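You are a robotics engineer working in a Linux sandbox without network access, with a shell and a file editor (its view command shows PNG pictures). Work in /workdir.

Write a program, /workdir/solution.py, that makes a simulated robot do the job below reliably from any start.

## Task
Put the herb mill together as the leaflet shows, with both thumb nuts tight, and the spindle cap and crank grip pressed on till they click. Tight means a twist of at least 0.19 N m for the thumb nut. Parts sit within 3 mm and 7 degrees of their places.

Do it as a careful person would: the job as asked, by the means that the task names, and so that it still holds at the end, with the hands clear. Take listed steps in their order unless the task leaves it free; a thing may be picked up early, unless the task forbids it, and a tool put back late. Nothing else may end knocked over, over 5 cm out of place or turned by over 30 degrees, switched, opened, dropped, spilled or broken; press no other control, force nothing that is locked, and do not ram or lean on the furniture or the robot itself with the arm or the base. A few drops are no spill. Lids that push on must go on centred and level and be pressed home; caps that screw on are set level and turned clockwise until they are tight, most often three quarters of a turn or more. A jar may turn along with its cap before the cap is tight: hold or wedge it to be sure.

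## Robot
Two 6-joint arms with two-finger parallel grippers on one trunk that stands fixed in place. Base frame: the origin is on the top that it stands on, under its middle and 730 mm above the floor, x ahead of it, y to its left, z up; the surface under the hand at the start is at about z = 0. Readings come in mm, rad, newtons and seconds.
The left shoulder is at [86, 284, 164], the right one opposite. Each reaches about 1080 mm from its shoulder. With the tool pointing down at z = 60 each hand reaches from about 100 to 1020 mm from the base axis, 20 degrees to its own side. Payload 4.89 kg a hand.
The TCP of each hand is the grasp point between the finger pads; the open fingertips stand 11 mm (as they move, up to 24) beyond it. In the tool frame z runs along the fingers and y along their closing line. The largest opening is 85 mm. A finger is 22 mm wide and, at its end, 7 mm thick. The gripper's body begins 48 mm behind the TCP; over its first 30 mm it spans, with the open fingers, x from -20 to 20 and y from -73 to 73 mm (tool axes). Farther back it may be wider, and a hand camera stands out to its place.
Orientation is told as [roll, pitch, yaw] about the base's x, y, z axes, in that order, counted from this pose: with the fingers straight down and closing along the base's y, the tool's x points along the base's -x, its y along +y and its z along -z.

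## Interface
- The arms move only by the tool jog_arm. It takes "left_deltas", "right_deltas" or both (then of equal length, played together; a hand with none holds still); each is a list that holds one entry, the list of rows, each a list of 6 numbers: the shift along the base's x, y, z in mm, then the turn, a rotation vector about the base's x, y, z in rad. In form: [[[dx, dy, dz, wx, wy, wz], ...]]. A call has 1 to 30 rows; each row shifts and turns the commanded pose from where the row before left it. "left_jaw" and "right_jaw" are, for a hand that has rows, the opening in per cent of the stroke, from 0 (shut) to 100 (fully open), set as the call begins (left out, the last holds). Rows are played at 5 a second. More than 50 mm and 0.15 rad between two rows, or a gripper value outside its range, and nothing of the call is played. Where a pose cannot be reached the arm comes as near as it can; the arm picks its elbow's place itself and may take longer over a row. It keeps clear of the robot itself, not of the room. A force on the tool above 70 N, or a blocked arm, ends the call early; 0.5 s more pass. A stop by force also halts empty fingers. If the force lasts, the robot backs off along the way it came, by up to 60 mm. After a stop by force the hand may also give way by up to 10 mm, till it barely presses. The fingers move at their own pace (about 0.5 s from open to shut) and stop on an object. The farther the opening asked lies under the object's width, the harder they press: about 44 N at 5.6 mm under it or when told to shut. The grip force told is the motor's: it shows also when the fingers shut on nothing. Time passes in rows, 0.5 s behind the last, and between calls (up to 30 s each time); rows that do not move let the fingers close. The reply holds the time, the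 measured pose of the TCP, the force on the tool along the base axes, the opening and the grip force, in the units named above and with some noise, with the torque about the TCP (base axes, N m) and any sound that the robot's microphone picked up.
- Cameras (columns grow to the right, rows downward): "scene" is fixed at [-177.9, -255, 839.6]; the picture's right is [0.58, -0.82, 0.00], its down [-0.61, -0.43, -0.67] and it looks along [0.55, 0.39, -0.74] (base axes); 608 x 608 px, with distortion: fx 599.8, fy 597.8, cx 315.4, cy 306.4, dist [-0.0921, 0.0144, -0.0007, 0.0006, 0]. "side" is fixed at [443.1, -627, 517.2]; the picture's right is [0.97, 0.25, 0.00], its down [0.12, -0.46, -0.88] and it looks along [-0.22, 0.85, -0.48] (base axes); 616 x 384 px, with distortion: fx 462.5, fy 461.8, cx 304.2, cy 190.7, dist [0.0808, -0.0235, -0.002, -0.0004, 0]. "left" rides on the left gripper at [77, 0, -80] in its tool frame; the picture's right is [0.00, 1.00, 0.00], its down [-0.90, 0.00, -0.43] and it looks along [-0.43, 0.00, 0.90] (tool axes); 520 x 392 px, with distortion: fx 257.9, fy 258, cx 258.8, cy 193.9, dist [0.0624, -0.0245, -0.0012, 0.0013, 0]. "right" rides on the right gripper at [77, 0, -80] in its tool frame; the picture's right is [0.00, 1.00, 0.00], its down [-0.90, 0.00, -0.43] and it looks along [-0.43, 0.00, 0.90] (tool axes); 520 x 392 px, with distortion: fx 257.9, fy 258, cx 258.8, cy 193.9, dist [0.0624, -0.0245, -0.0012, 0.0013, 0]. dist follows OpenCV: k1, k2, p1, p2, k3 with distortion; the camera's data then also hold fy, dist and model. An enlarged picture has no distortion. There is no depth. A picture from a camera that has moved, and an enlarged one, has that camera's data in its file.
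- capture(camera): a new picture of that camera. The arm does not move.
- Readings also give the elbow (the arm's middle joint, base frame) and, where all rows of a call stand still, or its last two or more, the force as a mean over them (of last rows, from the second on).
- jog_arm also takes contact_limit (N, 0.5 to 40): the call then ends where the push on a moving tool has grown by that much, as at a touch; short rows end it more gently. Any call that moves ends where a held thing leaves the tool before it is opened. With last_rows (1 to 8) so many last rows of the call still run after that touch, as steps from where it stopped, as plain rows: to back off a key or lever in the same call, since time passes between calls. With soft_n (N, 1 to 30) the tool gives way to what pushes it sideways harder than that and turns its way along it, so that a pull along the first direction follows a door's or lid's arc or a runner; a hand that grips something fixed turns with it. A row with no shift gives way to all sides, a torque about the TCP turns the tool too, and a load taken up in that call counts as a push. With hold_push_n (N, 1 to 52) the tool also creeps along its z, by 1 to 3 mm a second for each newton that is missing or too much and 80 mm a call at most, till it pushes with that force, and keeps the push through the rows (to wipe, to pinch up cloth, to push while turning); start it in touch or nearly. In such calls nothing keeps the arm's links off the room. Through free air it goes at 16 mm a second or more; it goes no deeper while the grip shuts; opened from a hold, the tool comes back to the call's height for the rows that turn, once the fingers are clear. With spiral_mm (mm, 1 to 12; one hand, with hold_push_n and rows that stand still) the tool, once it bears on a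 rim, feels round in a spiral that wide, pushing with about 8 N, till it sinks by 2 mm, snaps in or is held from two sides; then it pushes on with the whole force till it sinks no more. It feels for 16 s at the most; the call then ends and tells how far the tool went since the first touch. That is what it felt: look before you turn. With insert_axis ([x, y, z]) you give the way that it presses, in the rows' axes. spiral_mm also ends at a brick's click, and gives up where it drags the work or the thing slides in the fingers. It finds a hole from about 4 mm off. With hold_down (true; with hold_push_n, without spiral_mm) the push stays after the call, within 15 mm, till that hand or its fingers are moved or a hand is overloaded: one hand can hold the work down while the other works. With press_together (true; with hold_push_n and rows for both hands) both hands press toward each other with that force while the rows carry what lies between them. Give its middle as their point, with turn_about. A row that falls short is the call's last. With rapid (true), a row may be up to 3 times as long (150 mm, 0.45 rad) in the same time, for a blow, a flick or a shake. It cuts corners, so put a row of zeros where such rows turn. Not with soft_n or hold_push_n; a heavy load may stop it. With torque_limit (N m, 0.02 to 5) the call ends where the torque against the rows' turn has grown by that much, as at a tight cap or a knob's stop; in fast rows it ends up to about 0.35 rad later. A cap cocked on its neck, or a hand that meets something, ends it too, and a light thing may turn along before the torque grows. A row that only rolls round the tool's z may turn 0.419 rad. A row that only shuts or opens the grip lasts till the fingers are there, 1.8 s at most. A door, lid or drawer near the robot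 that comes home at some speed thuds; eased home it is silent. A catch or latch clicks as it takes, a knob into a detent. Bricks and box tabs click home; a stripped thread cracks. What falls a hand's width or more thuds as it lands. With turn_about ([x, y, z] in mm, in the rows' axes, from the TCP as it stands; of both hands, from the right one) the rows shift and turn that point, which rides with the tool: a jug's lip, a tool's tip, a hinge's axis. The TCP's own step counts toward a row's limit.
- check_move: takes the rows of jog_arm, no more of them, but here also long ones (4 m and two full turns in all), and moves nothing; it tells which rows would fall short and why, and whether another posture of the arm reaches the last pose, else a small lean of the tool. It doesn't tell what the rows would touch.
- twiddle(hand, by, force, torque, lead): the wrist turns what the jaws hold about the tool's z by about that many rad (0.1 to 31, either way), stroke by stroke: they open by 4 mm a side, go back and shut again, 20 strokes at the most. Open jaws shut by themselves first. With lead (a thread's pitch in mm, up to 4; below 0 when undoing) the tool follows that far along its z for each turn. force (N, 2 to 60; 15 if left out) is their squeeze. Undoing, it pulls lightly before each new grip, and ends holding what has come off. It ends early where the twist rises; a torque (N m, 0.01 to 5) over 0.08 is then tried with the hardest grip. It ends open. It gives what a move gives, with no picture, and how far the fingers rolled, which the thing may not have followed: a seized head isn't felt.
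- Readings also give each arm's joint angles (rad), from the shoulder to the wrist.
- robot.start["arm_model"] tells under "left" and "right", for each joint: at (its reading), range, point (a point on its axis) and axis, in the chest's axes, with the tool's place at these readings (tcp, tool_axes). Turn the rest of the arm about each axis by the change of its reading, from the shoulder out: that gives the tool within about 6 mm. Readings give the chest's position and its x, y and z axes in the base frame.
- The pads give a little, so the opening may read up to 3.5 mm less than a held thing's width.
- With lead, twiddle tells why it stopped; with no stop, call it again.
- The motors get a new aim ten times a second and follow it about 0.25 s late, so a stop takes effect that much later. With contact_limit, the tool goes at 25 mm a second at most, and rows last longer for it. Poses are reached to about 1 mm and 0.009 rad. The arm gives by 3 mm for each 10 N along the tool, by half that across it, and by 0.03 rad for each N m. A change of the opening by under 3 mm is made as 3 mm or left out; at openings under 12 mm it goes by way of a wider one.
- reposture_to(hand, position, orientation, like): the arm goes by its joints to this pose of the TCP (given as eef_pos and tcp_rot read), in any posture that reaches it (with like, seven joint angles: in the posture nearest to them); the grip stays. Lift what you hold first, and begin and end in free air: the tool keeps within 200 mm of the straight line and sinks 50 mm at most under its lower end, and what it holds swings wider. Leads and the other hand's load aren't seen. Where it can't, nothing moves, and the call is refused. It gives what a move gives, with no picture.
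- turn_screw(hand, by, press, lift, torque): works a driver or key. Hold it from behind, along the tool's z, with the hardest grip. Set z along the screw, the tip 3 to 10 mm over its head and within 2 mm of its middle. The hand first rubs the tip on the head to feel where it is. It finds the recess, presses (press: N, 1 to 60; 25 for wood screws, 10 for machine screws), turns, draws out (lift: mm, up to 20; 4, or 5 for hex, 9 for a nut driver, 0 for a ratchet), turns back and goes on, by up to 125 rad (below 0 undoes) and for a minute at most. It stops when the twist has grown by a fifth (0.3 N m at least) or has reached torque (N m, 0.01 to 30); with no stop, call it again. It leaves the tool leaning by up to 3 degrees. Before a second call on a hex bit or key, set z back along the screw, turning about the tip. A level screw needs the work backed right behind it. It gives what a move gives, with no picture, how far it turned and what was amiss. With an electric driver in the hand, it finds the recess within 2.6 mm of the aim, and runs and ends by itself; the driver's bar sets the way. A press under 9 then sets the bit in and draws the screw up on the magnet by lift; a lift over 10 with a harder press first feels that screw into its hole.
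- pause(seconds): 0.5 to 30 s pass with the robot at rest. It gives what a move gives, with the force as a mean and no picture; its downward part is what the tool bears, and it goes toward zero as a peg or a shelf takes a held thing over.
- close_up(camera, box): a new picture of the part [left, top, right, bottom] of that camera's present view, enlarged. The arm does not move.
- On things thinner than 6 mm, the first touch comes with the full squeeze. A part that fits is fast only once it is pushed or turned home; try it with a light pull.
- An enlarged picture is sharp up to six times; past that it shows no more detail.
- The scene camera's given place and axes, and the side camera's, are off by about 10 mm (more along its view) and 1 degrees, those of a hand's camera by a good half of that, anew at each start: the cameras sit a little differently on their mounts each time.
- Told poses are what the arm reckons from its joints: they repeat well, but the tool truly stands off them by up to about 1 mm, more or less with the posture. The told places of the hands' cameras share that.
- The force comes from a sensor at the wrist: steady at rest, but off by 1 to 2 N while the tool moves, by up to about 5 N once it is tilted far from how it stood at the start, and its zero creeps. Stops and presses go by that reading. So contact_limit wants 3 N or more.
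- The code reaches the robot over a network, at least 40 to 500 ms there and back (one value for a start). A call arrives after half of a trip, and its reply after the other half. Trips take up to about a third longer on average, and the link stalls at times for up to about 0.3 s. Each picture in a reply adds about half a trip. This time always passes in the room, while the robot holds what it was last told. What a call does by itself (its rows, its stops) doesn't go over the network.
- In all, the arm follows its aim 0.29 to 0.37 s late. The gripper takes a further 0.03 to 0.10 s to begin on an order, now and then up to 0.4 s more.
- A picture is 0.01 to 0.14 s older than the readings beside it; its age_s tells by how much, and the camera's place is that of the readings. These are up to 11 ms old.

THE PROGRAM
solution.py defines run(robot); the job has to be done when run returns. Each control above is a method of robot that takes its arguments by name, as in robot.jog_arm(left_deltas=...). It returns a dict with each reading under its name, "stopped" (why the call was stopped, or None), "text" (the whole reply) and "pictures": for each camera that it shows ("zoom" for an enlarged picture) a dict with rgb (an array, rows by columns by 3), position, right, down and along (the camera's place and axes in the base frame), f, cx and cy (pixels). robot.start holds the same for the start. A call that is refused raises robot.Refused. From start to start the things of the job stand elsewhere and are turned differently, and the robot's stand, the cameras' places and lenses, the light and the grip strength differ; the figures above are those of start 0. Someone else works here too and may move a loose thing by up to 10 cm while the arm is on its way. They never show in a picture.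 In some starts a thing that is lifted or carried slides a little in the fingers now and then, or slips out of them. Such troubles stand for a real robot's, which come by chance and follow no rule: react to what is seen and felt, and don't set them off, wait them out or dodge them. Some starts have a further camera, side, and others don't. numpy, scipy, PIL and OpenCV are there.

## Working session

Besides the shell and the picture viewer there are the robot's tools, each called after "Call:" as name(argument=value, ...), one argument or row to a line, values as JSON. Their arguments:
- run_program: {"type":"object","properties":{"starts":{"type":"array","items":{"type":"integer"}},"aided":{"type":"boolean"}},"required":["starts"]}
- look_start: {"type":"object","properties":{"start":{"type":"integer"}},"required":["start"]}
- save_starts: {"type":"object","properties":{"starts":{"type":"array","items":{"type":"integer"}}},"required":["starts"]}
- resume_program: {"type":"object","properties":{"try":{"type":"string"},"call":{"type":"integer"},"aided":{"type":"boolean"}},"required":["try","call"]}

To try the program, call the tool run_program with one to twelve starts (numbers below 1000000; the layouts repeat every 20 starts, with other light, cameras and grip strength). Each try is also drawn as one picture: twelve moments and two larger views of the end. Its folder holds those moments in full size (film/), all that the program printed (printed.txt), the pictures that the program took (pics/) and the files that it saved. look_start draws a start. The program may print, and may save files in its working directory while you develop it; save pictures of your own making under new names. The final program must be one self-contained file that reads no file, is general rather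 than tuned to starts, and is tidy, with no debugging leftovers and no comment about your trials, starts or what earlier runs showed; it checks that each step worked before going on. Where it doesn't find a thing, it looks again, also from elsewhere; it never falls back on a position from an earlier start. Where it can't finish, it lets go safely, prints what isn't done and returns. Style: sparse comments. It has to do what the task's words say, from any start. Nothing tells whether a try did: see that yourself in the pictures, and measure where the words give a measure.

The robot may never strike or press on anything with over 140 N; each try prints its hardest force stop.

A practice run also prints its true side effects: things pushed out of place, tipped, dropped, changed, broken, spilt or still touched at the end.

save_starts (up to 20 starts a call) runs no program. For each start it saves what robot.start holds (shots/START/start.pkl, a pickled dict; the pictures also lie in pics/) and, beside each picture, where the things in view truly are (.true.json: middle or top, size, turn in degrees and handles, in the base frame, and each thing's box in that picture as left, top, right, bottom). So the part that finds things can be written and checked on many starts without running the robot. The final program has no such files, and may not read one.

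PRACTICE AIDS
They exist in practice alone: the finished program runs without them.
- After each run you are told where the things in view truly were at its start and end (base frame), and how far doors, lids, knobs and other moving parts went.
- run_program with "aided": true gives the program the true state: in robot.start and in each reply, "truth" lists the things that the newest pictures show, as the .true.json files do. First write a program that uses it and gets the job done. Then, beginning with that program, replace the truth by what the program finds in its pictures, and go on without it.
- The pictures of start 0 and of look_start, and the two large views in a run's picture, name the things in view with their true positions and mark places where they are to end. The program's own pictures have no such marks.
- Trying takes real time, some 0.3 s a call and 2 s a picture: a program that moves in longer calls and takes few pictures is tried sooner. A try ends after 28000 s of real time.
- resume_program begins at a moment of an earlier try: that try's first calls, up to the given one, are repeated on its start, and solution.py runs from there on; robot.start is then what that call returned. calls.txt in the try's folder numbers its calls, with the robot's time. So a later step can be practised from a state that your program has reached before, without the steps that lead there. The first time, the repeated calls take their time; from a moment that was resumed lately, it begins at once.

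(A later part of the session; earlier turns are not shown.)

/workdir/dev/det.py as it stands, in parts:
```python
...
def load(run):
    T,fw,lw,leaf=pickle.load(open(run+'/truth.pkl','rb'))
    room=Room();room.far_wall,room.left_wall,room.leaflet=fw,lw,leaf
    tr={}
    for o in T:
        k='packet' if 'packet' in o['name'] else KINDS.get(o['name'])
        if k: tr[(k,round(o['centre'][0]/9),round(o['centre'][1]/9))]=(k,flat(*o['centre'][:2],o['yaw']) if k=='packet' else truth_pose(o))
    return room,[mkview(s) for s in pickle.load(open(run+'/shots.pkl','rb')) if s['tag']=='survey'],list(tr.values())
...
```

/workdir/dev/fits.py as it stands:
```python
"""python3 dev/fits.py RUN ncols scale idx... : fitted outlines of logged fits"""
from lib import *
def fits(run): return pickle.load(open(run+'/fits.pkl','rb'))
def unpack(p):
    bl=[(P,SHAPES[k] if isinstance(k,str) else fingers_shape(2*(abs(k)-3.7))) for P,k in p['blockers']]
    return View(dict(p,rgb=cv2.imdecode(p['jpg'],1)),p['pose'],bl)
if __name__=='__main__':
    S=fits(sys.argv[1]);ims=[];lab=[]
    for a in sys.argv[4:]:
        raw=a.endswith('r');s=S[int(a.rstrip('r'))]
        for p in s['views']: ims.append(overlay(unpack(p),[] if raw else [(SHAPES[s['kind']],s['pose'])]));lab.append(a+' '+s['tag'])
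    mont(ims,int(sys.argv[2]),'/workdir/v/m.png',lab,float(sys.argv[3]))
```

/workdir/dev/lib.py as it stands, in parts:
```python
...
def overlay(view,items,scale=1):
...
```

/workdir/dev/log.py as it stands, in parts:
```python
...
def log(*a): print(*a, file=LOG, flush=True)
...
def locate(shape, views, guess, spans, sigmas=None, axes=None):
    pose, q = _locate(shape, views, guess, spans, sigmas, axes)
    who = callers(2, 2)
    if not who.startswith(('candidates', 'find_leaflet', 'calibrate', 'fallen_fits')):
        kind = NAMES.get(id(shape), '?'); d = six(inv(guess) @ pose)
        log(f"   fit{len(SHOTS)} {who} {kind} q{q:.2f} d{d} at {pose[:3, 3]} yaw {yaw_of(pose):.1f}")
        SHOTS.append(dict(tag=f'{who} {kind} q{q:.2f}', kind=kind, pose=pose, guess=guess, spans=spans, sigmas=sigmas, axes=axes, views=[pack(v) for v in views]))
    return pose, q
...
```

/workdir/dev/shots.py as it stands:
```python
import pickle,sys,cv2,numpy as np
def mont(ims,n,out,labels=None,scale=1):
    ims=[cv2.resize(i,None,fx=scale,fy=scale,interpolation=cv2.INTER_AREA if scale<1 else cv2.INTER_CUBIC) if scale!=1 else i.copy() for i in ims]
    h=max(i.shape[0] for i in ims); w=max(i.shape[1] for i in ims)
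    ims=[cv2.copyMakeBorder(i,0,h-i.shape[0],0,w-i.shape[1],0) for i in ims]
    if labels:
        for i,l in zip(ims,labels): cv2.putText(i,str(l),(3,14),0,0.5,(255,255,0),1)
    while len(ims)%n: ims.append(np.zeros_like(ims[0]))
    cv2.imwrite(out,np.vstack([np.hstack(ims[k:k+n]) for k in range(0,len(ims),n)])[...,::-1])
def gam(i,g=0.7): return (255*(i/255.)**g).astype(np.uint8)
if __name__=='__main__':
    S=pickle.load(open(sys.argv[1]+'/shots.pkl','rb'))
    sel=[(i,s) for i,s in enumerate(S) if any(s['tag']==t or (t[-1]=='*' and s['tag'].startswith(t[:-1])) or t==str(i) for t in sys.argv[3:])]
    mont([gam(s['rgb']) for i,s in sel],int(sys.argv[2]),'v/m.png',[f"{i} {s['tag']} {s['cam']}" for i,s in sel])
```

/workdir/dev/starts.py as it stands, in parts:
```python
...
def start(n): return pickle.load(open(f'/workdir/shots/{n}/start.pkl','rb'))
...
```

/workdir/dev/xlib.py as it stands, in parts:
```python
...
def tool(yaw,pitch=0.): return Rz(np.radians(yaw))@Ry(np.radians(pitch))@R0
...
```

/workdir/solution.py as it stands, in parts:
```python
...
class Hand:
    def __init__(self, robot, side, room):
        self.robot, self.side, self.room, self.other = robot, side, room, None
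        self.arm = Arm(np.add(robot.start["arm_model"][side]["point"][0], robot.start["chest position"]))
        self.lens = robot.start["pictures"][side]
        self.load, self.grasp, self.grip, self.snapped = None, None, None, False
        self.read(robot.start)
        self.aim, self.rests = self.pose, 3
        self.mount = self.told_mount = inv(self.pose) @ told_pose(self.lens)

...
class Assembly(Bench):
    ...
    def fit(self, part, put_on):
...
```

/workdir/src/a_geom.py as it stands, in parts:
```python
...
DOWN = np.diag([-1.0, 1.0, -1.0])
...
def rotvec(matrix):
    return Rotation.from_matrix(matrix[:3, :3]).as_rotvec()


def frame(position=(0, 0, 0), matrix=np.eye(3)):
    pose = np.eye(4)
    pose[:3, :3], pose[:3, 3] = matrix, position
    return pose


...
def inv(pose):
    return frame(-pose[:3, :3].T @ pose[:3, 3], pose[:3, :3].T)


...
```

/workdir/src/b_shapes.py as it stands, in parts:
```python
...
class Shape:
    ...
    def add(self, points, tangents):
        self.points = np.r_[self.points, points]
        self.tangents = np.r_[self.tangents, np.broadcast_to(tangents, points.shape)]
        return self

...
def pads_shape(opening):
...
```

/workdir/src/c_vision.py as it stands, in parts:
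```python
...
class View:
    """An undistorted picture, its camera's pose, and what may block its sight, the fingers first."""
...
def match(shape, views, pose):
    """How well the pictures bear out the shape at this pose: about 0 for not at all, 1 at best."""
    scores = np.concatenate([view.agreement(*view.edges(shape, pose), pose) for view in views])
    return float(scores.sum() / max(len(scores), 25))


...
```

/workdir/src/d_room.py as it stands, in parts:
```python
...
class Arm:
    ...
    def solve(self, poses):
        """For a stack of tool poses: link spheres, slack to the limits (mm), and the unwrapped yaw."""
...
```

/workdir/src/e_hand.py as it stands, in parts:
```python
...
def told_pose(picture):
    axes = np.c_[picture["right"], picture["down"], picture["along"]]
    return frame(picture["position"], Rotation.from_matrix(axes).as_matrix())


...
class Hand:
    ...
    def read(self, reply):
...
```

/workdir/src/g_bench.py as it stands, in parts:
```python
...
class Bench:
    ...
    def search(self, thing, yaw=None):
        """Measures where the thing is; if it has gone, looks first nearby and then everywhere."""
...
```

View /workdir/v/m.png

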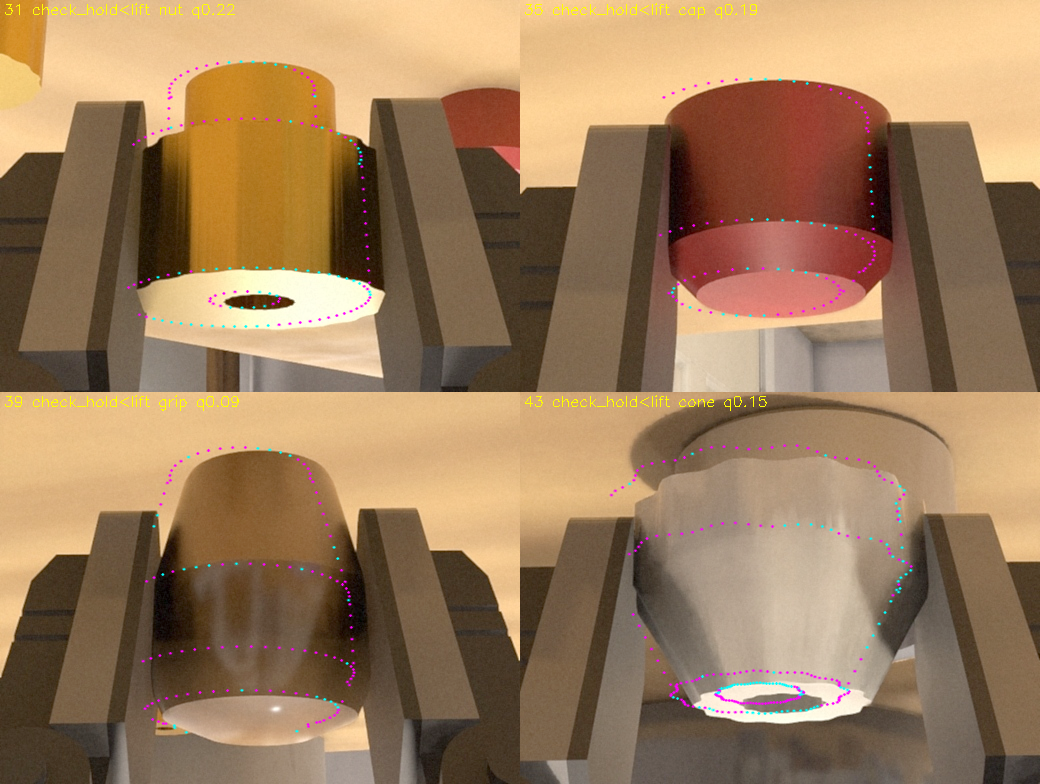

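```bash
cd /workdir && head -20 runs/038_start16/log.txt | cut -c1-250; ls runs | tail -30; ls runs/038_start16/pics | head -12; grep -n "def pads_shape" -A32 src/b_shapes.py; cat dev/lib.py | head -60
```

```text
#1 t1 calibrate<measure_room<drop_test l [485.8 279.7 347.2] [ 0. -0. -0.] w85.2 g0 F[0. 0. 0.]  left_jaw=100 
      TRUTH housing [386.0, 161.0, 52.0] yaw -90.0 tilt 0 z [0.0, 104.0]
      TRUTH drawer [236.0, 187.0, 19.0] yaw -138.0 tilt 0 z [0.0, 38.0]
      TRUTH spindle [410.0, 289.0, 59.0] yaw -77.0 tilt 0 z [4.0, 113.0]
      TRUTH spring [178.0, 45.0, 6.0] yaw -15.0 tilt 0 z [0.0, 12.0]
      TRUTH cone [376.0, 381.0, 10.0] yaw -162.0 tilt 0 z [0.0, 20.0]
      TRUTH ring [304.0, 379.0, 15.0] yaw -53.0 tilt 0 z [0.0, 30.0]
      TRUTH hopper [379.0, 10.0, 21.0] yaw -19.0 tilt 0 z [0.0, 42.0]
      TRUTH crank [100.0, 61.0, 10.0] yaw 118.0 tilt 0 z [0.0, 19.0]
      TRUTH nut [153.0, -22.0, 11.0] yaw -44.0 tilt 0 z [0.0, 22.0]
      TRUTH nut [209.0, -25.0, 11.0] yaw 112.0 tilt 0 z [0.0, 22.0]
      TRUTH cap [168.0, -133.0, 8.0] yaw 12.0 tilt 0 z [0.0, 15.0]
      TRUTH grip [395.0, -117.0, 16.0] yaw 121.0 tilt 0 z [0.0, 31.0]
      TRUTH leaflet [625.0, 50.0, 133.0] yaw -89.0 tilt 0 z [0.0, 265.0]
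      TRUTH stand [410.0, 289.0, 15.0] yaw -77.0 tilt 0 z [0.0, 30.0]
#4 t4 calibrate<measure_room<drop_test r [ 577.  -163.   341.1] [0. 0. 0.] w85.2 g0 F[-0. -0.  0.]  right_jaw=100 
#10 t10 follow<travel<measure_room r [ 389.8 -479.7  254.1] [0. 0. 0.] w85.2 g0 F[ 0.  0. -0.]   
== survey 
#12 t15 follow<travel<overview l [331.6 349.2 287.3] [ -0.  25. -90.] w85.2 g0 F[-0. -1. -0.]  left_jaw=100 
#13 t16 overview<survey<drop_test l [331.7 349.2 287.2] [ -0.  25. -90.] w85.2 g0 F[-0. -1. -0.]   
030_start8
031_start11
031_start12
031_start14
031_start17
031_start19
031_start21
031_start22
031_start29
031_start35
031_start38
031_start53
031_start56
032_start24
032_start25
032_start26
032_start27
032_start28
032_start30
032_start31
032_start34
032_start42
032_start43
032_start58
032_start73
034_start73
035_start73
036_start73
037_start16
038_start16
000_left.json
000_left.png
000_right.json
000_right.png
000_scene.json
000_scene.png
000_side.json
000_side.png
002_zoom.json
002_zoom.png
003_zoom.json
003_zoom.png
120:def pads_shape(opening):
121-    shape, tip = Shape(1.6), fingertip(opening)
122-    root = tip - PAD_LENGTH
123-    for side in (-1, 1):
124-        face, inner, outer = side * (opening / 2 + np.array([0, 1.57, 6.62]))
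125-        shape.line((-11.02, face, root), (-11.02, face, tip - 4.8)).line((-6.2, face, tip), (6.2, face, tip), 10)
126-        shape.line((11.02, inner, root), (11.02, inner, tip - 4.8))
127-        shape.line((11.02, outer, root), (11.02, outer, tip - 4.8))
128-        shape.line((11.02, inner, root), (11.02, outer, root), 7).line((11.02, face, root), (-11.02, face, root), 6)
129-        shape.line((9.42, face, tip - 1.23), (9.42, outer, tip - 1.23), 7)
130-    return shape
131-
132-
133-def fingers_shape(opening):
134-    shape, tip = Shape(), fingertip(opening)
135-    for side in (-1, 1):
136-        face = side * (opening / 2 - 0.3)
137-        shape.box((-11.8, 11.8), (face, face + side * 8), (tip - PAD_LENGTH, tip + 0.3))
138-        shape.box((-9, 9), (face, face + side * 16), (tip - PAD_LENGTH, tip - 3))
139-        shape.box((-19, 19), (face + side, face + side * 45), (-90, tip - PAD_LENGTH - 1))
140-    return shape
141-
142-
143-def housing_shape():
144-    shape = Shape(4.0).rectangle(74.75, -46.75, 46.75, 66).rectangle(80, -80, 55, 0).rectangle(79.8, -79.8, 54.8, 8)
145-    shape.box((-80, 80), (-80, 55), (0, 8)).box((-70, 70), (-44.7, 44.7), (0, 52))
146-    shape.box((-75, 75), (-47, 47), (52, 66))
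147-    shape.spacing = 2.0
148-    shape.circle(25.9, 66).circle(9.03, BUSH_TOP).circle(5.5, BUSH_TOP)
149-    for x in (-STUD_X, STUD_X):
150-        shape.circle(7.5, 90.1, x).lathe([(7.5, 66), (7.5, 90.1)], x).lathe([(3, 90.1), (3, STUD_TOP)], x)
151-    return shape
152-
import glob,pickle,sys,json,time
sys.path.insert(0,'/workdir/dev')
from shots import mont,gam
for _f in sorted(glob.glob('/workdir/src/*.py')): exec(compile(open(_f).read(),_f,'exec'))
np.set_printoptions(suppress=True,precision=2,linewidth=200)
def overlay(view,items,scale=1):
    im=cv2.resize(gam(view.rgb),None,fx=scale,fy=scale,interpolation=cv2.INTER_CUBIC)
    for shape,pose in items:
        p,t=view.edges(shape,pose)
        if not len(p): continue
        for u,a in zip(view.trace(p,t,pose)[0],view.agreement(p,t,pose)):
            cv2.circle(im,tuple(np.round(((u+.5)*scale-.5)*16).astype(int)),12,(0,255,255) if a>.3 else (255,0,255),-1,cv2.LINE_AA,4)
    return im
```

```bash
cd /workdir && cat > /tmp/cal.py <<'E'
import sys; sys.path.insert(0,'/workdir/dev')
from fits import *
from PIL import Image
run=sys.argv[1]
def pic(n):
    d=json.load(open(f'{run}/pics/{n}.json')); d['rgb']=np.array(Image.open(f'{run}/pics/{n}.png').convert('RGB')); return d
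p0=pic('000_left'); print({k:v for k,v in p0.items() if k!='rgb'})
for n in ('002_zoom','003_zoom'): print({k:v for k,v in pic(n).items() if k!='rgb'})
E
python3 /tmp/cal.py runs/038_start16; head -5 runs/038_start16/calls.txt | cut -c1-300; ls runs | grep start16; sed -n 60,82p runs/038_start16/log.txt | cut -c1-220
```

```text
{'position': [408.7, 278.8, 427.6], 'right': [0.0016, 1.0, -0.0011], 'down': [0.9024, -0.0009, 0.431], 'along': [0.431, -0.0017, -0.9024], 'f': 257.9, 'cx': 258.8, 'cy': 193.9, 'fy': 258.0, 'dist': [0.0624, -0.0245, -0.0012, 0.0013, 0], 'model': 'radial', 'age_s': 0.094}
{'position': [408.6, 278.9, 427.6], 'right': [0.0017, 1.0, -0.0011], 'down': [0.9024, -0.0009, 0.431], 'along': [0.431, -0.0017, -0.9024], 'f': 264.7, 'cx': 259.7, 'cy': 193.1, 'age_s': 0.087}
{'position': [408.6, 278.9, 427.6], 'right': [0.0016, 1.0, -0.0012], 'down': [0.9024, -0.0009, 0.431], 'along': [0.431, -0.0018, -0.9024], 'f': 362.2, 'cx': 259.0, 'cy': 118.9, 'age_s': 0.097}
1 1.4 s jog_arm
2 1.8 s close_up
3 2.3 s close_up
4 4.0 s jog_arm
5 4.3 s close_up
005_start16
006_start16
007_start16
015_start16
037_start16
038_start16
   fit26 inspect<identify cap q0.15 d[-2.6 -0.2  0.   0.   0.   0. ] at [ 392.9 -119.3    0. ] yaw 0.0
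   fit27 inspect<identify nut q0.36 d[-1.  -0.1  0.   0.   0.   0. ] at [ 394.5 -119.2    0. ] yaw 0.0
   fit28 inspect<identify cone q0.11 d[  0.4   0.4   0.    0.    0.  -14.5] at [ 395.9 -118.7    0. ] yaw -14.5
   room [528.4  47.7   0.    0.    0.    1.3] 746.0 593.0
#### DROP nut 90
#53 t82 follow<travel<go_and_see l [ 211.4 -100.7   81.2] [  0.  -0. -90.] w85.2 g0 F[0. 0. 0.]  left_jaw=100 
#54 t83 go_and_see<inspect<see l [ 211.5 -100.7   81.2] [  0.  -0. -90.] w85.2 g0 F[ 0. -0.  0.]   
   fit29 inspect<see nut q0.61 d[-0.3 -0.3  0.   0.   0.   0. ] at [209.3 -27.2   0. ] yaw 0.0
#57 t88 follow<take<lift l [216.7 -19.8  57.6] [   0.  -35. -135.] w41.2 g0 F[ 0.  0. -0.]  left_jaw=47.9 
   fit30 take<lift nut q0.62 d[-1.3 -1.3  0.   0.   0.   0. ] at [207.9 -28.4   0. ] yaw 0.0
#59 t90 take<lift<drop_test l [216.8 -19.8  27. ] [   0.  -35. -135.] w41.2 g0 F[-0.  1.  0.]  contact_limit=7 
#60 t92 set_opening<take<lift l [216.7 -19.8  27.1] [   0.  -35. -135.] w24.8 g45 F[-0.  1.  0.]  left_jaw=0 
#61 t94 rise<lift<drop_test l [216.4 -19.3  67. ] [   0.  -35. -135.] w24.8 g45 F[ 0.  1. -1.]   
      TRUTH nut [210.0, -26.0, 51.0] yaw 112.0 tilt 1 z [40.0, 62.0]
   fit31 check_hold<lift nut q0.22 d[-0.5 -0.5  0.4  0.   0.   0. ] at [208.5 -27.2  40.3] yaw 0.0
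   fit32 check_hold<lift nut q0.32 d[ 0.  -0.3 10.8  0.   0.   0. ] at [209.1 -27.   40.7] yaw 0.0
== set_down 
#64 t97 follow<travel<set_down l [237.9 -31.8  58.4] [   0.  -35. -135.] w24.8 g45 F[-1.  1. -1.]   
      TRUTH nut [231.0, -38.0, 42.0] yaw 112.0 tilt 1 z [31.0, 54.0]
#65 t100 set_down<check_hold<lift l [237.7 -31.5  27.2] [   0.  -35. -135.] w24.8 g45 F[0. 2. 0.]  contact_limit=4 stopped in row 12 (left hand): TOUCH
      TRUTH nut [231.0, -38.0, 11.0] yaw 113.0 tilt 1 z [0.0, 22.0]
#66 t102 set_opening<let_go<set_down l [237.6 -31.5  27.2] [   0.  -35. -135.] w36.4 g0 F[-0.  1.  0.]  left_jaw=43.3 
#67 t103 rise<set_down<check_hold l [237.7 -31.4  57.5] [   0.  -35. -135.] w36.4 g0 F[ 0.  1. -1.]   
```

```bash
cd /workdir && cat > /tmp/cal.py <<'E'
import sys; sys.path.insert(0,'/workdir/dev')
from fits import *
from PIL import Image
import re
def six(p): return np.r_[p[:3, 3], np.degrees(rotvec(p))]
ims=[]
for run in sys.argv[1:]:
    def pic(n):
        d=json.load(open(f'{run}/pics/{n}.json')); d['rgb']=np.array(Image.open(f'{run}/pics/{n}.png').convert('RGB')); return d
    st=re.search(r'start(\d+)',run)[1]
    nominal=frame((77,0,-80),Rotation.from_matrix(np.array([[0,1,0],[-.9023,0,-.431],[-.431,0,.9023]]).T).as_matrix())
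    pads,told=np.eye(4),nominal
    for n,span in (('002_zoom',28),('003_zoom',2)):
        view=View(pic(n),told)
        pads,q=locate(pads_shape(85.2),[view],pads,[span]*3+[0]*3,[12,12,12,2,2,2])
        print(run,n,six(pads),q); ims.append(overlay(view,[(pads_shape(85.2),pads)]))
    S=fits(run)
    for s in S:
        if s['tag'].startswith('check_hold'):
            p=s['views'][0]; tool=p['blockers'][0][0]
            print(' used mount', six(inv(tool)@p['pose']), 'pads', six(nominal@inv(inv(tool)@p['pose']))); 
            v=unpack(p); w=2*(abs(p['blockers'][0][1])-3.7)
            ims.append(overlay(v,[(pads_shape(w),tool)])); break
mont(ims,3,'/workdir/v/m.png',None,1.0)
E
python3 /tmp/cal.py runs/038_start16 runs/015_start16; ls runs/015_start16
```

```text
runs/038_start16 002_zoom [ 1.51  0.99 -1.38  0.57 -0.59 -0.33] 0.8714674802082872
runs/038_start16 003_zoom [ 1.54  1.   -1.32  0.53 -0.52 -0.36] 0.8893268819428385
 used mount [ 74.77  -1.25 -79.33 -20.   -19.3   88.91] pads [ 1.54  1.   -1.32  0.53 -0.51 -0.36]
runs/015_start16 002_zoom [ 1.53  0.99 -1.31  0.55 -0.52 -0.37] 0.893021456914131
calls.txt
film
film.png
pics
printed.txt
shots.pkl
solution.py
truth.pklTraceback (most recent call last):
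  File "/tmp/cal.py", line 14, in <module>
    view=View(pic(n),told)
              ~~~^^^
  File "/tmp/cal.py", line 9, in pic
    d=json.load(open(f'{run}/pics/{n}.json')); d['rgb']=np.array(Image.open(f'{run}/pics/{n}.png').convert('RGB')); return d
                ~~~~^^^^^^^^^^^^^^^^^^^^^^^^
FileNotFoundError: [Errno 2] No such file or directory: 'runs/015_start16/pics/003_zoom.json'
```

View /workdir/v/m.png

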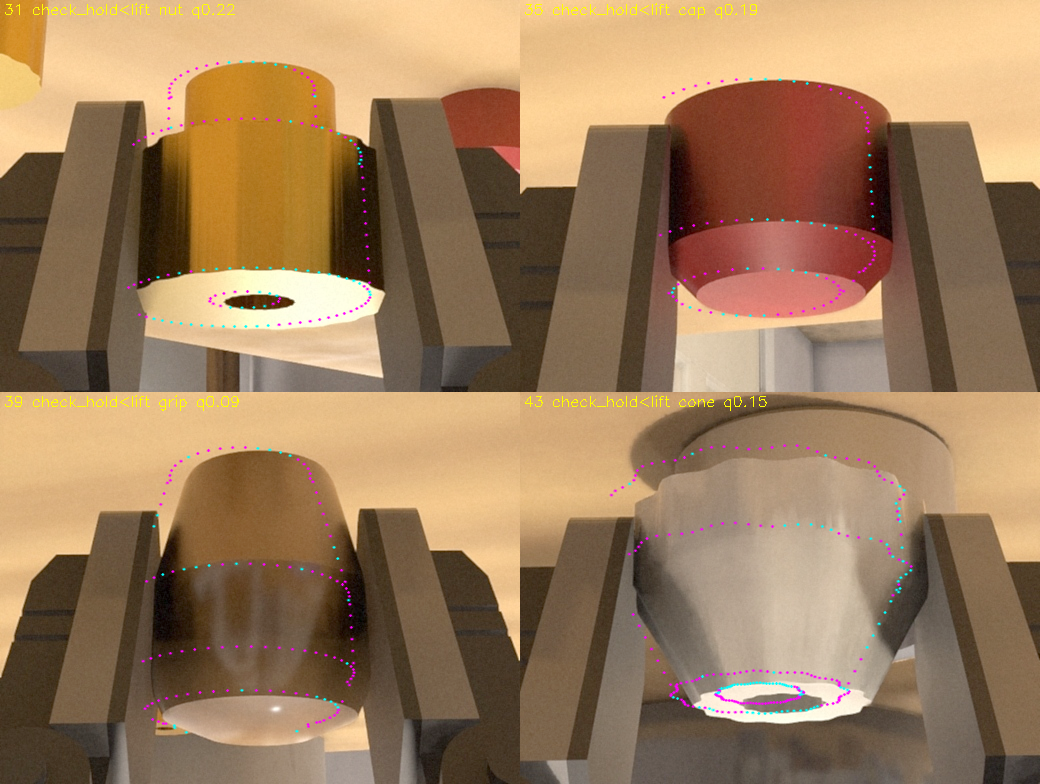

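```bash
cd /workdir && diff /tmp/src_before_falls/e_hand.py src/e_hand.py; cat > /tmp/cal2.py <<'E'
import sys; sys.path.insert(0,'/workdir/dev')
from lib import *
import re,os
def six(p): return np.r_[p[:3, 3], np.degrees(rotvec(p))]
run=sys.argv[1]
last=None;out=[]
L=open(run+'/log.txt').read().split('\n')
poses={}
for l in L:
    m=re.match(r'#(\d+) t\S+ \S+ l \[(.*?)\] \[(.*?)\]',l)
    if m: poses[int(m[1])]=(np.array(m[2].split(),float),np.array(m[3].split(),float))
for f in sorted(glob.glob(run+'/pics/*_zoom.json')):
    n=int(os.path.basename(f).split('_')[0])
    if n-1 in poses:
        p,r=poses[n-1]; T=frame(p,Rotation.from_euler('xyz',r,degrees=True).as_matrix()@DOWN)
        d=json.load(open(f)); print(n,p,r,(inv(T)@told_pose(d))[:3,3])
E
python3 /tmp/cal2.py runs/038_start16 | head -40; python3 -c "
import pickle;s=pickle.load(open('/workdir/shots/16/start.pkl','rb'));print(s['left_eef_pos'],s['left_tcp_rot'],s['pictures']['left']['position'],s['pictures']['left']['right'])"
```

```text
17a18,21
> class Lost(Exception):
>     """A thing was looked for everywhere, in vain."""
> 
> 
47a52
>         self.twist = reply[self.side + "_moment"][2]
78c83
<                 part.known = False
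---
>                 part.known, part.strayed = False, True
123,124c128
<         gaps = [limits, gaps_between(hand, links[:, :30]) - 5, 100 * (lowest(hand) + 1), lowest(links[:, 16:]) - 8,
<                 self.room.thing_gaps(links[:, 4:], skip) - 4]
---
>         gaps = [limits, 100 * (lowest(hand) + 1), lowest(links[:, 16:]) - 8, self.room.thing_gaps(links[:, 4:], skip) - 4]
130c134,135
<                  gaps_between(hand, links[:, :4]) - 12, self.room.thing_gaps(hand, skip) - margin]
---
>                  gaps_between(hand, links[:, :7]) - 14, gaps_between(hand, links[:, 7:30]) - 5,
>                  self.room.thing_gaps(hand, skip) - margin]
228,230c233
<         reply = self.robot.close_up(camera=self.side, box=[float(edge) for edge in box])
<         self.read(reply)
<         return reply["pictures"]["zoom"]
---
>         return self.robot.close_up(camera=self.side, box=[float(edge) for edge in box])["pictures"]["zoom"]
248a252
>         tool = told_pose(picture) @ inv(self.told_mount)
250c254
<         return View(picture, self.pose @ self.mount, [(self.pose, fingers_shape(self.opening)), *blockers])
---
>         return View(picture, tool @ self.mount, [(tool, fingers_shape(self.opening)), *blockers])
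2 [485.8 279.7 347.2] [ 0. -0. -0.] [ 77.2  -0.8 -80.4]
20 [331.5 164.6 286.9] [ -0.  25. -90.] [243.47  -0.2   -3.21]
27 [330.7 -19.4 286.8] [  0.  25. -90.] [243.25   0.7   -2.98]
28 [330.8 -19.3 286.8] [  0.  25. -90.] [243.16   0.6   -3.02]
34 [ 331.  -203.4  287.3] [  0.  25. -90.] [242.85  -1.2   -2.83]
35 [ 331.  -203.5  287.3] [  0.  25. -90.] [242.94  -1.2   -2.79]
41 [179.9 -31.3  65.7] [  0.  -0. -90.] [-137.5  150.2 -327.1]
42 [179.9 -31.3  65.8] [  0.  -0. -90.] [-137.5  150.2 -327. ]
61 [216.7 -19.8  27.1] [   0.  -35. -135.] [ -33.49  196.36 -150.02]
65 [237.9 -31.8  58.4] [   0.  -35. -135.] [-70.84 -24.11 -75.89]
69 [237.4 -31.4  87.5] [   0.  -35. -135.] [ 88.   -22.77 -51.36]
87 [ 180.6 -133.    26.6] [  0. -35. 165.] [-79.11   6.7  -97.69]
99 [ 404.1 -123.5   30.6] [ -0. -35. 165.] [-120.8    74.21   14.64]
111 [326.7 136.5 123.8] [ -0. -15.  14.] [ -17.35 -267.29  -41.52]
122 [385.2 378.2  25.6] [ -0. -35. 174.] [ 108.07  513.7  -156.12]
136 [176.3  32.9  45.3] [  0. -35.  90.] [-348.58 -201.4   102.1 ]
140 [176.5  33.   25.9] [  0. -35.  90.] [-300.67 -316.1   150.47]
148 [303.6 451.6 101.2] [ 0.  0. 90.] [  85.9 -189.2   15.7]
159 [338.8 378.6  36.5] [-0. 55.  0.] [ 181.58 -339.5    70.86]
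170 [319.6 305.1 114.1] [  0.   0. -90.] [-382.  -144.2   27.3]
193 [329.8 379.4  78.3] [-0. 45. -1.] [ 145.93  -29.91 -169.86]
195 [330.4 379.3  34.9] [-0. 45. -1.] [ 177.04  -29.82 -200.13]
197 [330.3 379.3  34.9] [-0. 45. -1.] [ 176.97  -29.82 -200.2 ]
205 [290.9 340.1  64.9] [ -0. -45.  90.] [-132.44  -30.8   -78.14]
222 [402.9 281.1 132.7] [  0. -35.  43.] [-50.27 130.14 -63.31]
225 [402.7 281.1 186.4] [  0. -35.  43.] [-14.12 119.74   5.98]
[485.9, 279.5, 347.2] [0.0, -0.002, -0.002] [408.7 278.8 427.6] [ 0.0016  1.     -0.0011]
```

```bash
cd /workdir && grep -n "mount\|self.fix" runs/032_start27/solution.py; cat > /tmp/cal3.py <<'E'
import sys; sys.path.insert(0,'/workdir/dev')
from fits import *
import re,os
def six(p): return np.r_[p[:3, 3], np.degrees(rotvec(p))]
run=sys.argv[1]
S=fits(run)
last=None
for l in open(run+'/log.txt').read().split('\n'):
    m=re.match(r'#(\d+) t\S+ \S+ l \[(.*?)\] \[(.*?)\]',l)
    if m: last=(np.array(m[2].split(),float),np.array(m[3].split(),float))
    m=re.match(r'\s+fit(\d+) (\S+)',l)
    if m and last:
        s=S[int(m[1])]; tool=s['views'][-1]['blockers'][0][0]
        T=frame(last[0],Rotation.from_euler('xyz',last[1],degrees=True).as_matrix()@DOWN)
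        print(m[1],m[2],last[1],six(inv(T)@tool))
E
python3 /tmp/cal3.py runs/038_start16 | head -50
```

```text
304:    "mount": Shape().lathe([(52, 0), (52, 45), (38, 46), (38, 92)]).box((-115, 72), (-28, 28), (90, 114)),
534:MOUNTING, POLE = Thing("mount", np.eye(4)), string((-10, 0, 130), (-270, 0, 850), 30, 28)
655:        self.mount, self.bias = MOUNT, np.zeros(3)
855:        self.mount = inv(pads) @ MOUNT
864:        return View(picture, tool @ self.mount, [(tool, fingers_shape(self.opening)), *blockers])
871:        local = apply(inv(pose @ self.mount), points)
16 inspect<identify [  0.  -0. -90.] [-1.1   0.44  0.   -0.06 -0.26 -0.15]
17 inspect<identify [  0.  -0. -90.] [-1.1   0.44  0.   -0.06 -0.26 -0.15]
18 inspect<identify [  0.  -0. -90.] [-1.1   0.44  0.   -0.06 -0.26 -0.15]
19 inspect<identify [  0.  -0. -90.] [-1.1   0.44  0.   -0.06 -0.26 -0.15]
20 inspect<identify [  0.  -0. -90.] [-0.83  0.73  0.07 -0.07 -0.28 -0.13]
21 inspect<identify [  0.  -0. -90.] [-0.83  0.73  0.07 -0.07 -0.28 -0.13]
22 inspect<identify [  0.  -0. -90.] [-0.83  0.73  0.07 -0.07 -0.28 -0.13]
23 inspect<identify [  0.  -0. -90.] [-0.83  0.73  0.07 -0.07 -0.28 -0.13]
25 inspect<identify [  0.  -0. -90.] [-1.2   0.46  0.4  -0.07 -0.26 -0.15]
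26 inspect<identify [  0.  -0. -90.] [-1.2   0.46  0.4  -0.07 -0.26 -0.15]
27 inspect<identify [  0.  -0. -90.] [-1.2   0.46  0.4  -0.07 -0.26 -0.15]
28 inspect<identify [  0.  -0. -90.] [-1.2   0.46  0.4  -0.07 -0.26 -0.15]
29 inspect<see [  0.  -0. -90.] [-1.73  0.25  0.17 -0.06 -0.28 -0.15]
30 take<lift [   0.  -35. -135.] [-1.25  1.34  0.69 -0.31 -0.24  0.02]
31 check_hold<lift [   0.  -35. -135.] [-1.17  1.53  0.55 -0.03 -0.22  0.42]
32 check_hold<lift [   0.  -35. -135.] [-1.17  1.53  0.55 -0.03 -0.22  0.42]
33 inspect<see [  0.  -0. 164.] [ 0.03  2.03  0.03 -0.15 -0.16 -0.48]
34 take<lift [ -0. -35. 165.] [-0.38  1.66  0.28 -0.25 -0.1  -0.17]
35 check_hold<lift [  0. -35. 165.] [-0.38  1.87  0.46  0.04 -0.07  0.25]
36 check_hold<lift [  0. -35. 165.] [-0.38  1.87  0.46  0.04 -0.07  0.25]
37 inspect<see [  0.  -0. 165.] [-0.37  2.02  0.32 -0.2  -0.17  0.18]
38 take<lift [ -0. -35. 165.] [-0.33  1.75  0.04 -0.02 -0.03 -0.05]
39 check_hold<lift [ -0. -35. 165.] [-0.33  1.83  0.55 -0.01 -0.02 -0.05]
40 check_hold<lift [ -0. -35. 165.] [-0.33  1.83  0.55 -0.01 -0.02 -0.05]
41 inspect<see [ -0.  -0. 165.] [-0.44  1.77  0.28 -0.07 -0.2  -0.14]
42 take<lift [ -0. -35. 174.] [-0.2   1.73  0.56  0.06 -0.19 -0.03]
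43 check_hold<lift [ -0. -35. 174.] [-0.61  1.98  0.38 -0.2  -0.18 -0.22]
44 check_hold<lift [ -0. -35. 174.] [-0.61  1.98  0.38 -0.2  -0.18 -0.22]
45 inspect<see [  0.  -0. 104.] [ 0.6   1.77  0.36 -0.22 -0.14  0.11]
46 take<lift [  0. -35.  90.] [ 0.37  1.01 -0.2  -0.22  0.08  0.27]
47 check_hold<lift [  0. -35.  90.] [ 0.42  1.01 -0.45 -0.18  0.04  0.22]
48 check_hold<lift [  0. -35.  90.] [ 0.42  1.01 -0.45 -0.18  0.04  0.22]
49 inspect<see [ 0.  0. 90.] [ 0.78  1.22  0.27 -0.19  0.09  0.15]
50 take<lift [ -0. -35.  90.] [ 0.27  0.98 -0.03  0.07  0.12 -0.02]
51 check_hold<lift [ -0. -35.  90.] [ 0.74  1.38 -0.04  0.08  0.1  -0.02]
52 check_hold<lift [ -0. -35.  90.] [ 0.74  1.38 -0.04  0.08  0.1  -0.02]
54 fallen [  0.   0. -90.] [-1.47  0.5   0.32 -0.17 -0.09  0.  ]
55 inspect<identify [  0.   0. -90.] [-1.47  0.5   0.32 -0.17 -0.09  0.  ]
56 inspect<identify [  0.   0. -90.] [-1.47  0.5   0.32 -0.17 -0.09  0.  ]
57 inspect<identify [  0.   0. -90.] [-1.47  0.5   0.32 -0.17 -0.09  0.  ]
58 fallen [  0.   0. -90.] [-1.29  0.49  0.1  -0.16 -0.11 -0.  ]
59 take<stand_up [ 0. -0. -0.] [ 0.09 -0.25  0.5   0.01 -0.19  0.44]
60 fallen [ 0.  0. -0.] [ 0.3  -0.27  0.3  -0.01 -0.04  0.4 ]
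61 take<stand_up [-0. 45. -1.] [ 0.34  0.12  0.52  0.45  0.16 -0.27]
62 fallen [ 0. -0. 30.] [ 0.84 -0.02  0.17 -0.01 -0.13  0.35]
63 inspect<see [-0.  0. 10.] [ 0.5   0.15  0.36  0.07 -0.07  0.21]
64 take<lift [  0. -35.  43.] [ 0.34  0.64 -0.19 -0.37 -0.03 -0.25]
65 check_hold<lift [  0. -35.  43.] [ 0.58  0.49 -0.34 -0.36 -0.02 -0.27]
66 check_hold<lift [  0. -35.  43.] [ 0.58  0.49 -0.34 -0.36 -0.02 -0.27]
```

```bash
cd /workdir && grep -n "bias\|MOUNT\b" runs/032_start27/solution.py; sed -n 646,668p runs/032_start27/solution.py; sed -n 838,866p runs/032_start27/solution.py; cat > /tmp/cal4.py <<'E'
import sys; sys.path.insert(0,'/workdir/dev')
from lib import *
def six(p): return np.r_[p[:3, 3], np.degrees(rotvec(p))]
for f in sorted(glob.glob('/workdir/shots/*/start.pkl'),key=lambda f:int(f.split('/')[-2])):
    s=pickle.load(open(f,'rb')); out=[]
    for side in ('left','right'):
        T=frame(s[side+'_eef_pos'],Rotation.from_euler('xyz',s[side+'_tcp_rot']).as_matrix()@DOWN)
        M=inv(T)@told_pose(s['pictures'][side]); out+= [M[:3,3], M[:3,2].round(3)]
        am=s['arm_model'][side]
    print(f.split('/')[-2],*out, np.subtract(s['left_eef_pos'],s['chest position'])-s['arm_model']['left']['tcp'])
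E
python3 /tmp/cal4.py
```

```text
615:MOUNT = shift(77, 0, -80) @ turn(-25.51, EY) @ turn(90)
641:    return tool_pose(position, yaw, pitch) @ shift(*-MOUNT[:3, 3])
655:        self.mount, self.bias = MOUNT, np.zeros(3)
853:            pads, quality = locate(pads_shape(85.2), [View(picture, MOUNT)], pads, [span, span, span, 0, 0, 0],
855:        self.mount = inv(pads) @ MOUNT
856:        self.bias = self.pose[:3, 3] - (told_pose(picture) @ inv(MOUNT))[:3, 3]
862:        tool = shift(*self.bias) @ told_pose(picture) @ inv(MOUNT)
    points = apply(pose, shape.points[::3])
    return (points[:, None] + margin * np.r_[np.eye(3), -np.eye(3)]).reshape(-1, 3)


class Hand:
    def __init__(self, robot, side, room):
        self.robot, self.side, self.room, self.other = robot, side, room, None
        self.arm = Arm(np.add(robot.start["arm_model"][side]["point"][0], robot.start["chest position"]))
        self.lens = robot.start["pictures"][side]
        self.mount, self.bias = MOUNT, np.zeros(3)
        self.load, self.grasp, self.grip, self.snapped = None, None, None, False
        self.read(robot.start)
        self.aim, self.rests = self.pose, 3

    def read(self, reply):
        self.reply = reply
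        self.pose = frame(reply[self.side + "_eef_pos"],
                          Rotation.from_euler("xyz", reply[self.side + "_tcp_rot"]).as_matrix() @ DOWN)
        self.opening = float(np.clip(reply[self.side + "_gripper_width"], 0, STROKE))
        self.snapped |= "snap" in reply["text"]
        if self.load:
            self.load.pose = self.pose @ self.grasp


    def free_roll(self, way, opening, skip):
        """By how many degrees the hand can roll where it stands, anticlockwise (1) or clockwise (-1)."""
        poses = [self.aim @ turn(-way * angle) for angle in range(10, 350, 10)]
        return 10 * int(np.argmax(self.slack(poses, opening, skip=skip, margin=3) < 0))

    def zoom(self, box):
        return self.robot.close_up(camera=self.side, box=[float(edge) for edge in box])["pictures"]["zoom"]

    def calibrate(self):
        """Finds how the camera truly sits on the hand, from where it sees the open finger pads."""
        self.play([self.aim] * 3, STROKE)
        pads = np.eye(4)
        for box, span in (((0, 0, *PICTURE), 28), ((70, 170, 450, 392), 2)):
            picture = self.zoom(box)
            pads, quality = locate(pads_shape(85.2), [View(picture, MOUNT)], pads, [span, span, span, 0, 0, 0],
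                                   [12, 12, 12, 2, 2, 2])
        self.mount = inv(pads) @ MOUNT
        self.bias = self.pose[:3, 3] - (told_pose(picture) @ inv(MOUNT))[:3, 3]
        return quality

    def view(self, box, skip=()):
        """An enlarged view; all known things but the skipped ones may block it."""
        picture = self.zoom(box)
        tool = shift(*self.bias) @ told_pose(picture) @ inv(MOUNT)
        blockers = [(thing.pose, thing.shape) for thing in self.room.things if thing.known and thing not in skip]
        return View(picture, tool @ self.mount, [(tool, fingers_shape(self.opening)), *blockers])

    def panorama(self):
0 [ 76.1   -0.34 -79.7 ] [-0.43  0.    0.9 ] [ 77.5   -0.06 -80.  ] [-0.43  0.    0.9 ] [-0.1 -0.2  0.1]
1 [ 76.44  -1.1  -80.15] [-0.43  0.    0.9 ] [ 77.64  -0.08 -80.16] [-0.43  0.    0.9 ] [-0.1  0.  -0.1]
2 [ 76.66  -0.95 -80.25] [-0.43  0.    0.9 ] [ 77.66   0.18 -80.04] [-0.43 -0.    0.9 ] [-0.1 -0.2  0.1]
3 [ 76.5  -0.6 -80.4] [-0.43 -0.    0.9 ] [ 77.2   -0.55 -79.7 ] [-0.43  0.    0.9 ] [-0.1  0.  -0.1]
4 [ 77.46   0.7  -80.25] [-0.43 -0.    0.9 ] [ 75.7    0.11 -78.4 ] [-0.43  0.    0.9 ] [ 0.4 -0.2 -0.2]
5 [ 76.34  -0.61 -80.15] [-0.43  0.    0.9 ] [ 78.24  -0.5  -79.86] [-0.43  0.    0.9 ] [ 0.3 -0.3 -0. ]
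6 [ 76.6    0.85 -79.2 ] [-0.43 -0.    0.9 ] [ 76.5   -0.07 -79.9 ] [-0.43 -0.    0.9 ] [ 0.1 -0.2 -0.2]
7 [ 77.3   -0.65 -80.3 ] [-0.43 -0.    0.9 ] [ 76.1    0.35 -78.  ] [-0.43 -0.    0.9 ] [-0.2 -0.4 -0.1]
8 [ 76.2    0.11 -80.4 ] [-0.43  0.    0.9 ] [ 76.9   -0.39 -79.7 ] [-0.43 -0.    0.9 ] [ 0.2  0.1 -0.3]
9 [ 76.1  -0.3 -80.2] [-0.43 -0.    0.9 ] [ 77.6   -0.28 -79.9 ] [-0.43 -0.    0.9 ] [ 0.2 -0.3 -0.1]
10 [ 76.3   1.  -80. ] [-0.43 -0.    0.9 ] [ 76.4   -0.45 -80.1 ] [-0.43  0.    0.9 ] [-0.  -0.3  0.4]
11 [ 75.9  -0.5 -80.2] [-0.43  0.    0.9 ] [ 77.2  -0.5 -80.1] [-0.43  0.    0.9 ] [-0.2  0.2  0. ]
12 [ 76.4   0.8 -80.1] [-0.43 -0.    0.9 ] [ 76.7   -0.22 -79.9 ] [-0.43 -0.    0.9 ] [ 0.2 -0.2 -0.1]
13 [ 77.7  -0.4 -80.1] [-0.43 -0.    0.9 ] [ 77.2    0.35 -79.9 ] [-0.43 -0.    0.9 ] [ 0.  -0.3  0.3]
14 [ 75.8  -0.2 -80.2] [-0.43 -0.    0.9 ] [ 76.8  -0.6 -79.9] [-0.43  0.    0.9 ] [-0.2  0.1 -0.1]
15 [ 77.54  -0.8  -80.26] [-0.43 -0.    0.9 ] [ 77.12   0.66 -80.18] [-0.43 -0.    0.9 ] [ 0.  -0.1 -0.1]
16 [ 77.04  -0.85 -80.55] [-0.43 -0.    0.9 ] [ 77.4    0.26 -80.  ] [-0.43 -0.    0.9 ] [ 0.  -0.1 -0.1]
17 [ 76.1   0.  -80. ] [-0.43  0.    0.9 ] [ 77.3  -0.2 -80.2] [-0.43  0.    0.9 ] [ 0.   0.2 -0. ]
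18 [ 76.    0.1 -80.3] [-0.43 -0.    0.9 ] [ 77.1  -0.5 -79.8] [-0.43 -0.    0.9 ] [ 0.3 -0.2 -0.1]
19 [ 77.46   0.54 -80.25] [-0.43  0.    0.9 ] [ 76.7  -0.1 -80.1] [-0.43  0.    0.9 ] [ 0.1 -0.2 -0.1]
22 [ 76.74  -0.4  -78.35] [-0.43  0.    0.9 ] [ 77.    0.5 -80.1] [-0.43  0.    0.9 ] [ 0.3 -0.3  0.1]
27 [ 79.7  -1.2 -79.2] [-0.43 -0.    0.9 ] [ 77.2   0.  -79.9] [-0.43 -0.    0.9 ] [ 0.   0.  -0.1]
28 [ 74.6   -0.15 -74.1 ] [-0.43 -0.    0.9 ] [ 76.9   0.4 -80.1] [-0.43 -0.    0.9 ] [ 0.3 -0.3  0.2]
38 [ 77.52   0.5  -80.28] [-0.43  0.    0.9 ] [ 76.3   0.  -80.1] [-0.43 -0.    0.9 ] [-0.2 -0.2 -0.2]
58 [ 76.46  -0.83 -80.15] [-0.43 -0.    0.9 ] [ 77.7  -0.2 -80.1] [-0.43 -0.    0.9 ] [ 0.4 -0.1 -0.1]
```

```bash
cd /workdir && cat > /tmp/cal5.py <<'E'
import sys; sys.path.insert(0,'/workdir/dev')
from fits import *
import re,os
for run in sys.argv[1:]:
    S=fits(run); last=None; A=[];B=[];who=[];seen=set()
    for l in open(run+'/log.txt').read().split('\n'):
        m=re.match(r'#(\d+) t\S+ \S+ l \[(.*?)\] \[(.*?)\]',l)
        if m: last=(np.array(m[2].split(),float),m[1])
        m=re.match(r'\s+fit(\d+) (\S+)',l)
        if m and last and last[1] not in seen:
            seen.add(last[1])
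            s=S[int(m[1])]; tool=s['views'][-1]['blockers'][0][0]
            A.append(np.c_[tool[:3,:3],np.eye(3)]); B.append(tool[:3,3]-last[0]); who.append(m[2])
    A=np.array(A);B=np.array(B)
    x=np.linalg.solve(A.reshape(-1,6).T@A.reshape(-1,6)+0.01*np.eye(6),A.reshape(-1,6).T@B.ravel())
    r=B-A@x
    print(run,len(B),'raw rms',B.std(0),'mean',B.mean(0),'m',x[:3],'b',x[3:],'res',r.std(0),'max',np.abs(r).max(0))
E
python3 /tmp/cal5.py runs/032_start2* runs/032_start3* runs/038_start16
```

```text
runs/032_start24 87 raw rms [0.16 0.18 0.16] mean [-0.02  0.15 -0.13] m [-0.03  0.1  -0.08] b [-0.02  0.17 -0.2 ] res [0.15 0.16 0.16] max [0.38 0.45 0.59]
runs/032_start25 66 raw rms [0.15 0.14 0.18] mean [-0.03  0.19 -0.02] m [-0.02  0.    0.14] b [-0.03  0.19  0.13] res [0.15 0.14 0.18] max [0.4  0.34 0.63]
runs/032_start26 69 raw rms [0.15 0.15 0.18] mean [ 0.25  0.   -0.12] m [-0.06 -0.04  0.14] b [0.23 0.03 0.02] res [0.15 0.14 0.18] max [0.47 0.33 0.49]
runs/032_start27 96 raw rms [1.79 1.85 0.75] mean [1.75 1.21 0.16] m [ 2.86 -0.01  1.49] b [2.9  0.21 1.15] res [0.16 0.16 0.14] max [0.49 0.39 0.43]
runs/032_start28 99 raw rms [1.9  1.68 0.23] mean [-1.76 -0.07 -0.19] m [-2.96 -0.05  5.9 ] b [-3.03 -0.15  5.78] res [0.15 0.14 0.15] max [0.37 0.45 0.43]
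runs/032_start30 71 raw rms [0.15 0.17 0.18] mean [ 0.02 -0.01  0.13] m [-0.01  0.1  -0.04] b [-0.05 -0.02  0.09] res [0.15 0.16 0.18] max [0.36 0.45 0.52]
runs/032_start31 100 raw rms [0.17 0.14 0.16] mean [-0.17 -0.08  0.43] m [-0.02  0.06  0.2 ] b [-0.18 -0.11  0.63] res [0.16 0.14 0.16] max [0.36 0.41 0.44]
runs/032_start34 65 raw rms [0.16 0.17 0.16] mean [-0.01 -0.39  0.07] m [-0.05  0.08  0.1 ] b [-0.06 -0.42  0.17] res [0.16 0.16 0.16] max [0.39 0.54 0.4 ]
runs/038_start16 30 raw rms [0.62 0.7  0.18] mean [-0.52 -1.04 -0.15] m [-0.19  0.85  0.48] b [-0.36 -0.98  0.24] res [0.16 0.19 0.16] max [0.34 0.56 0.33]
```

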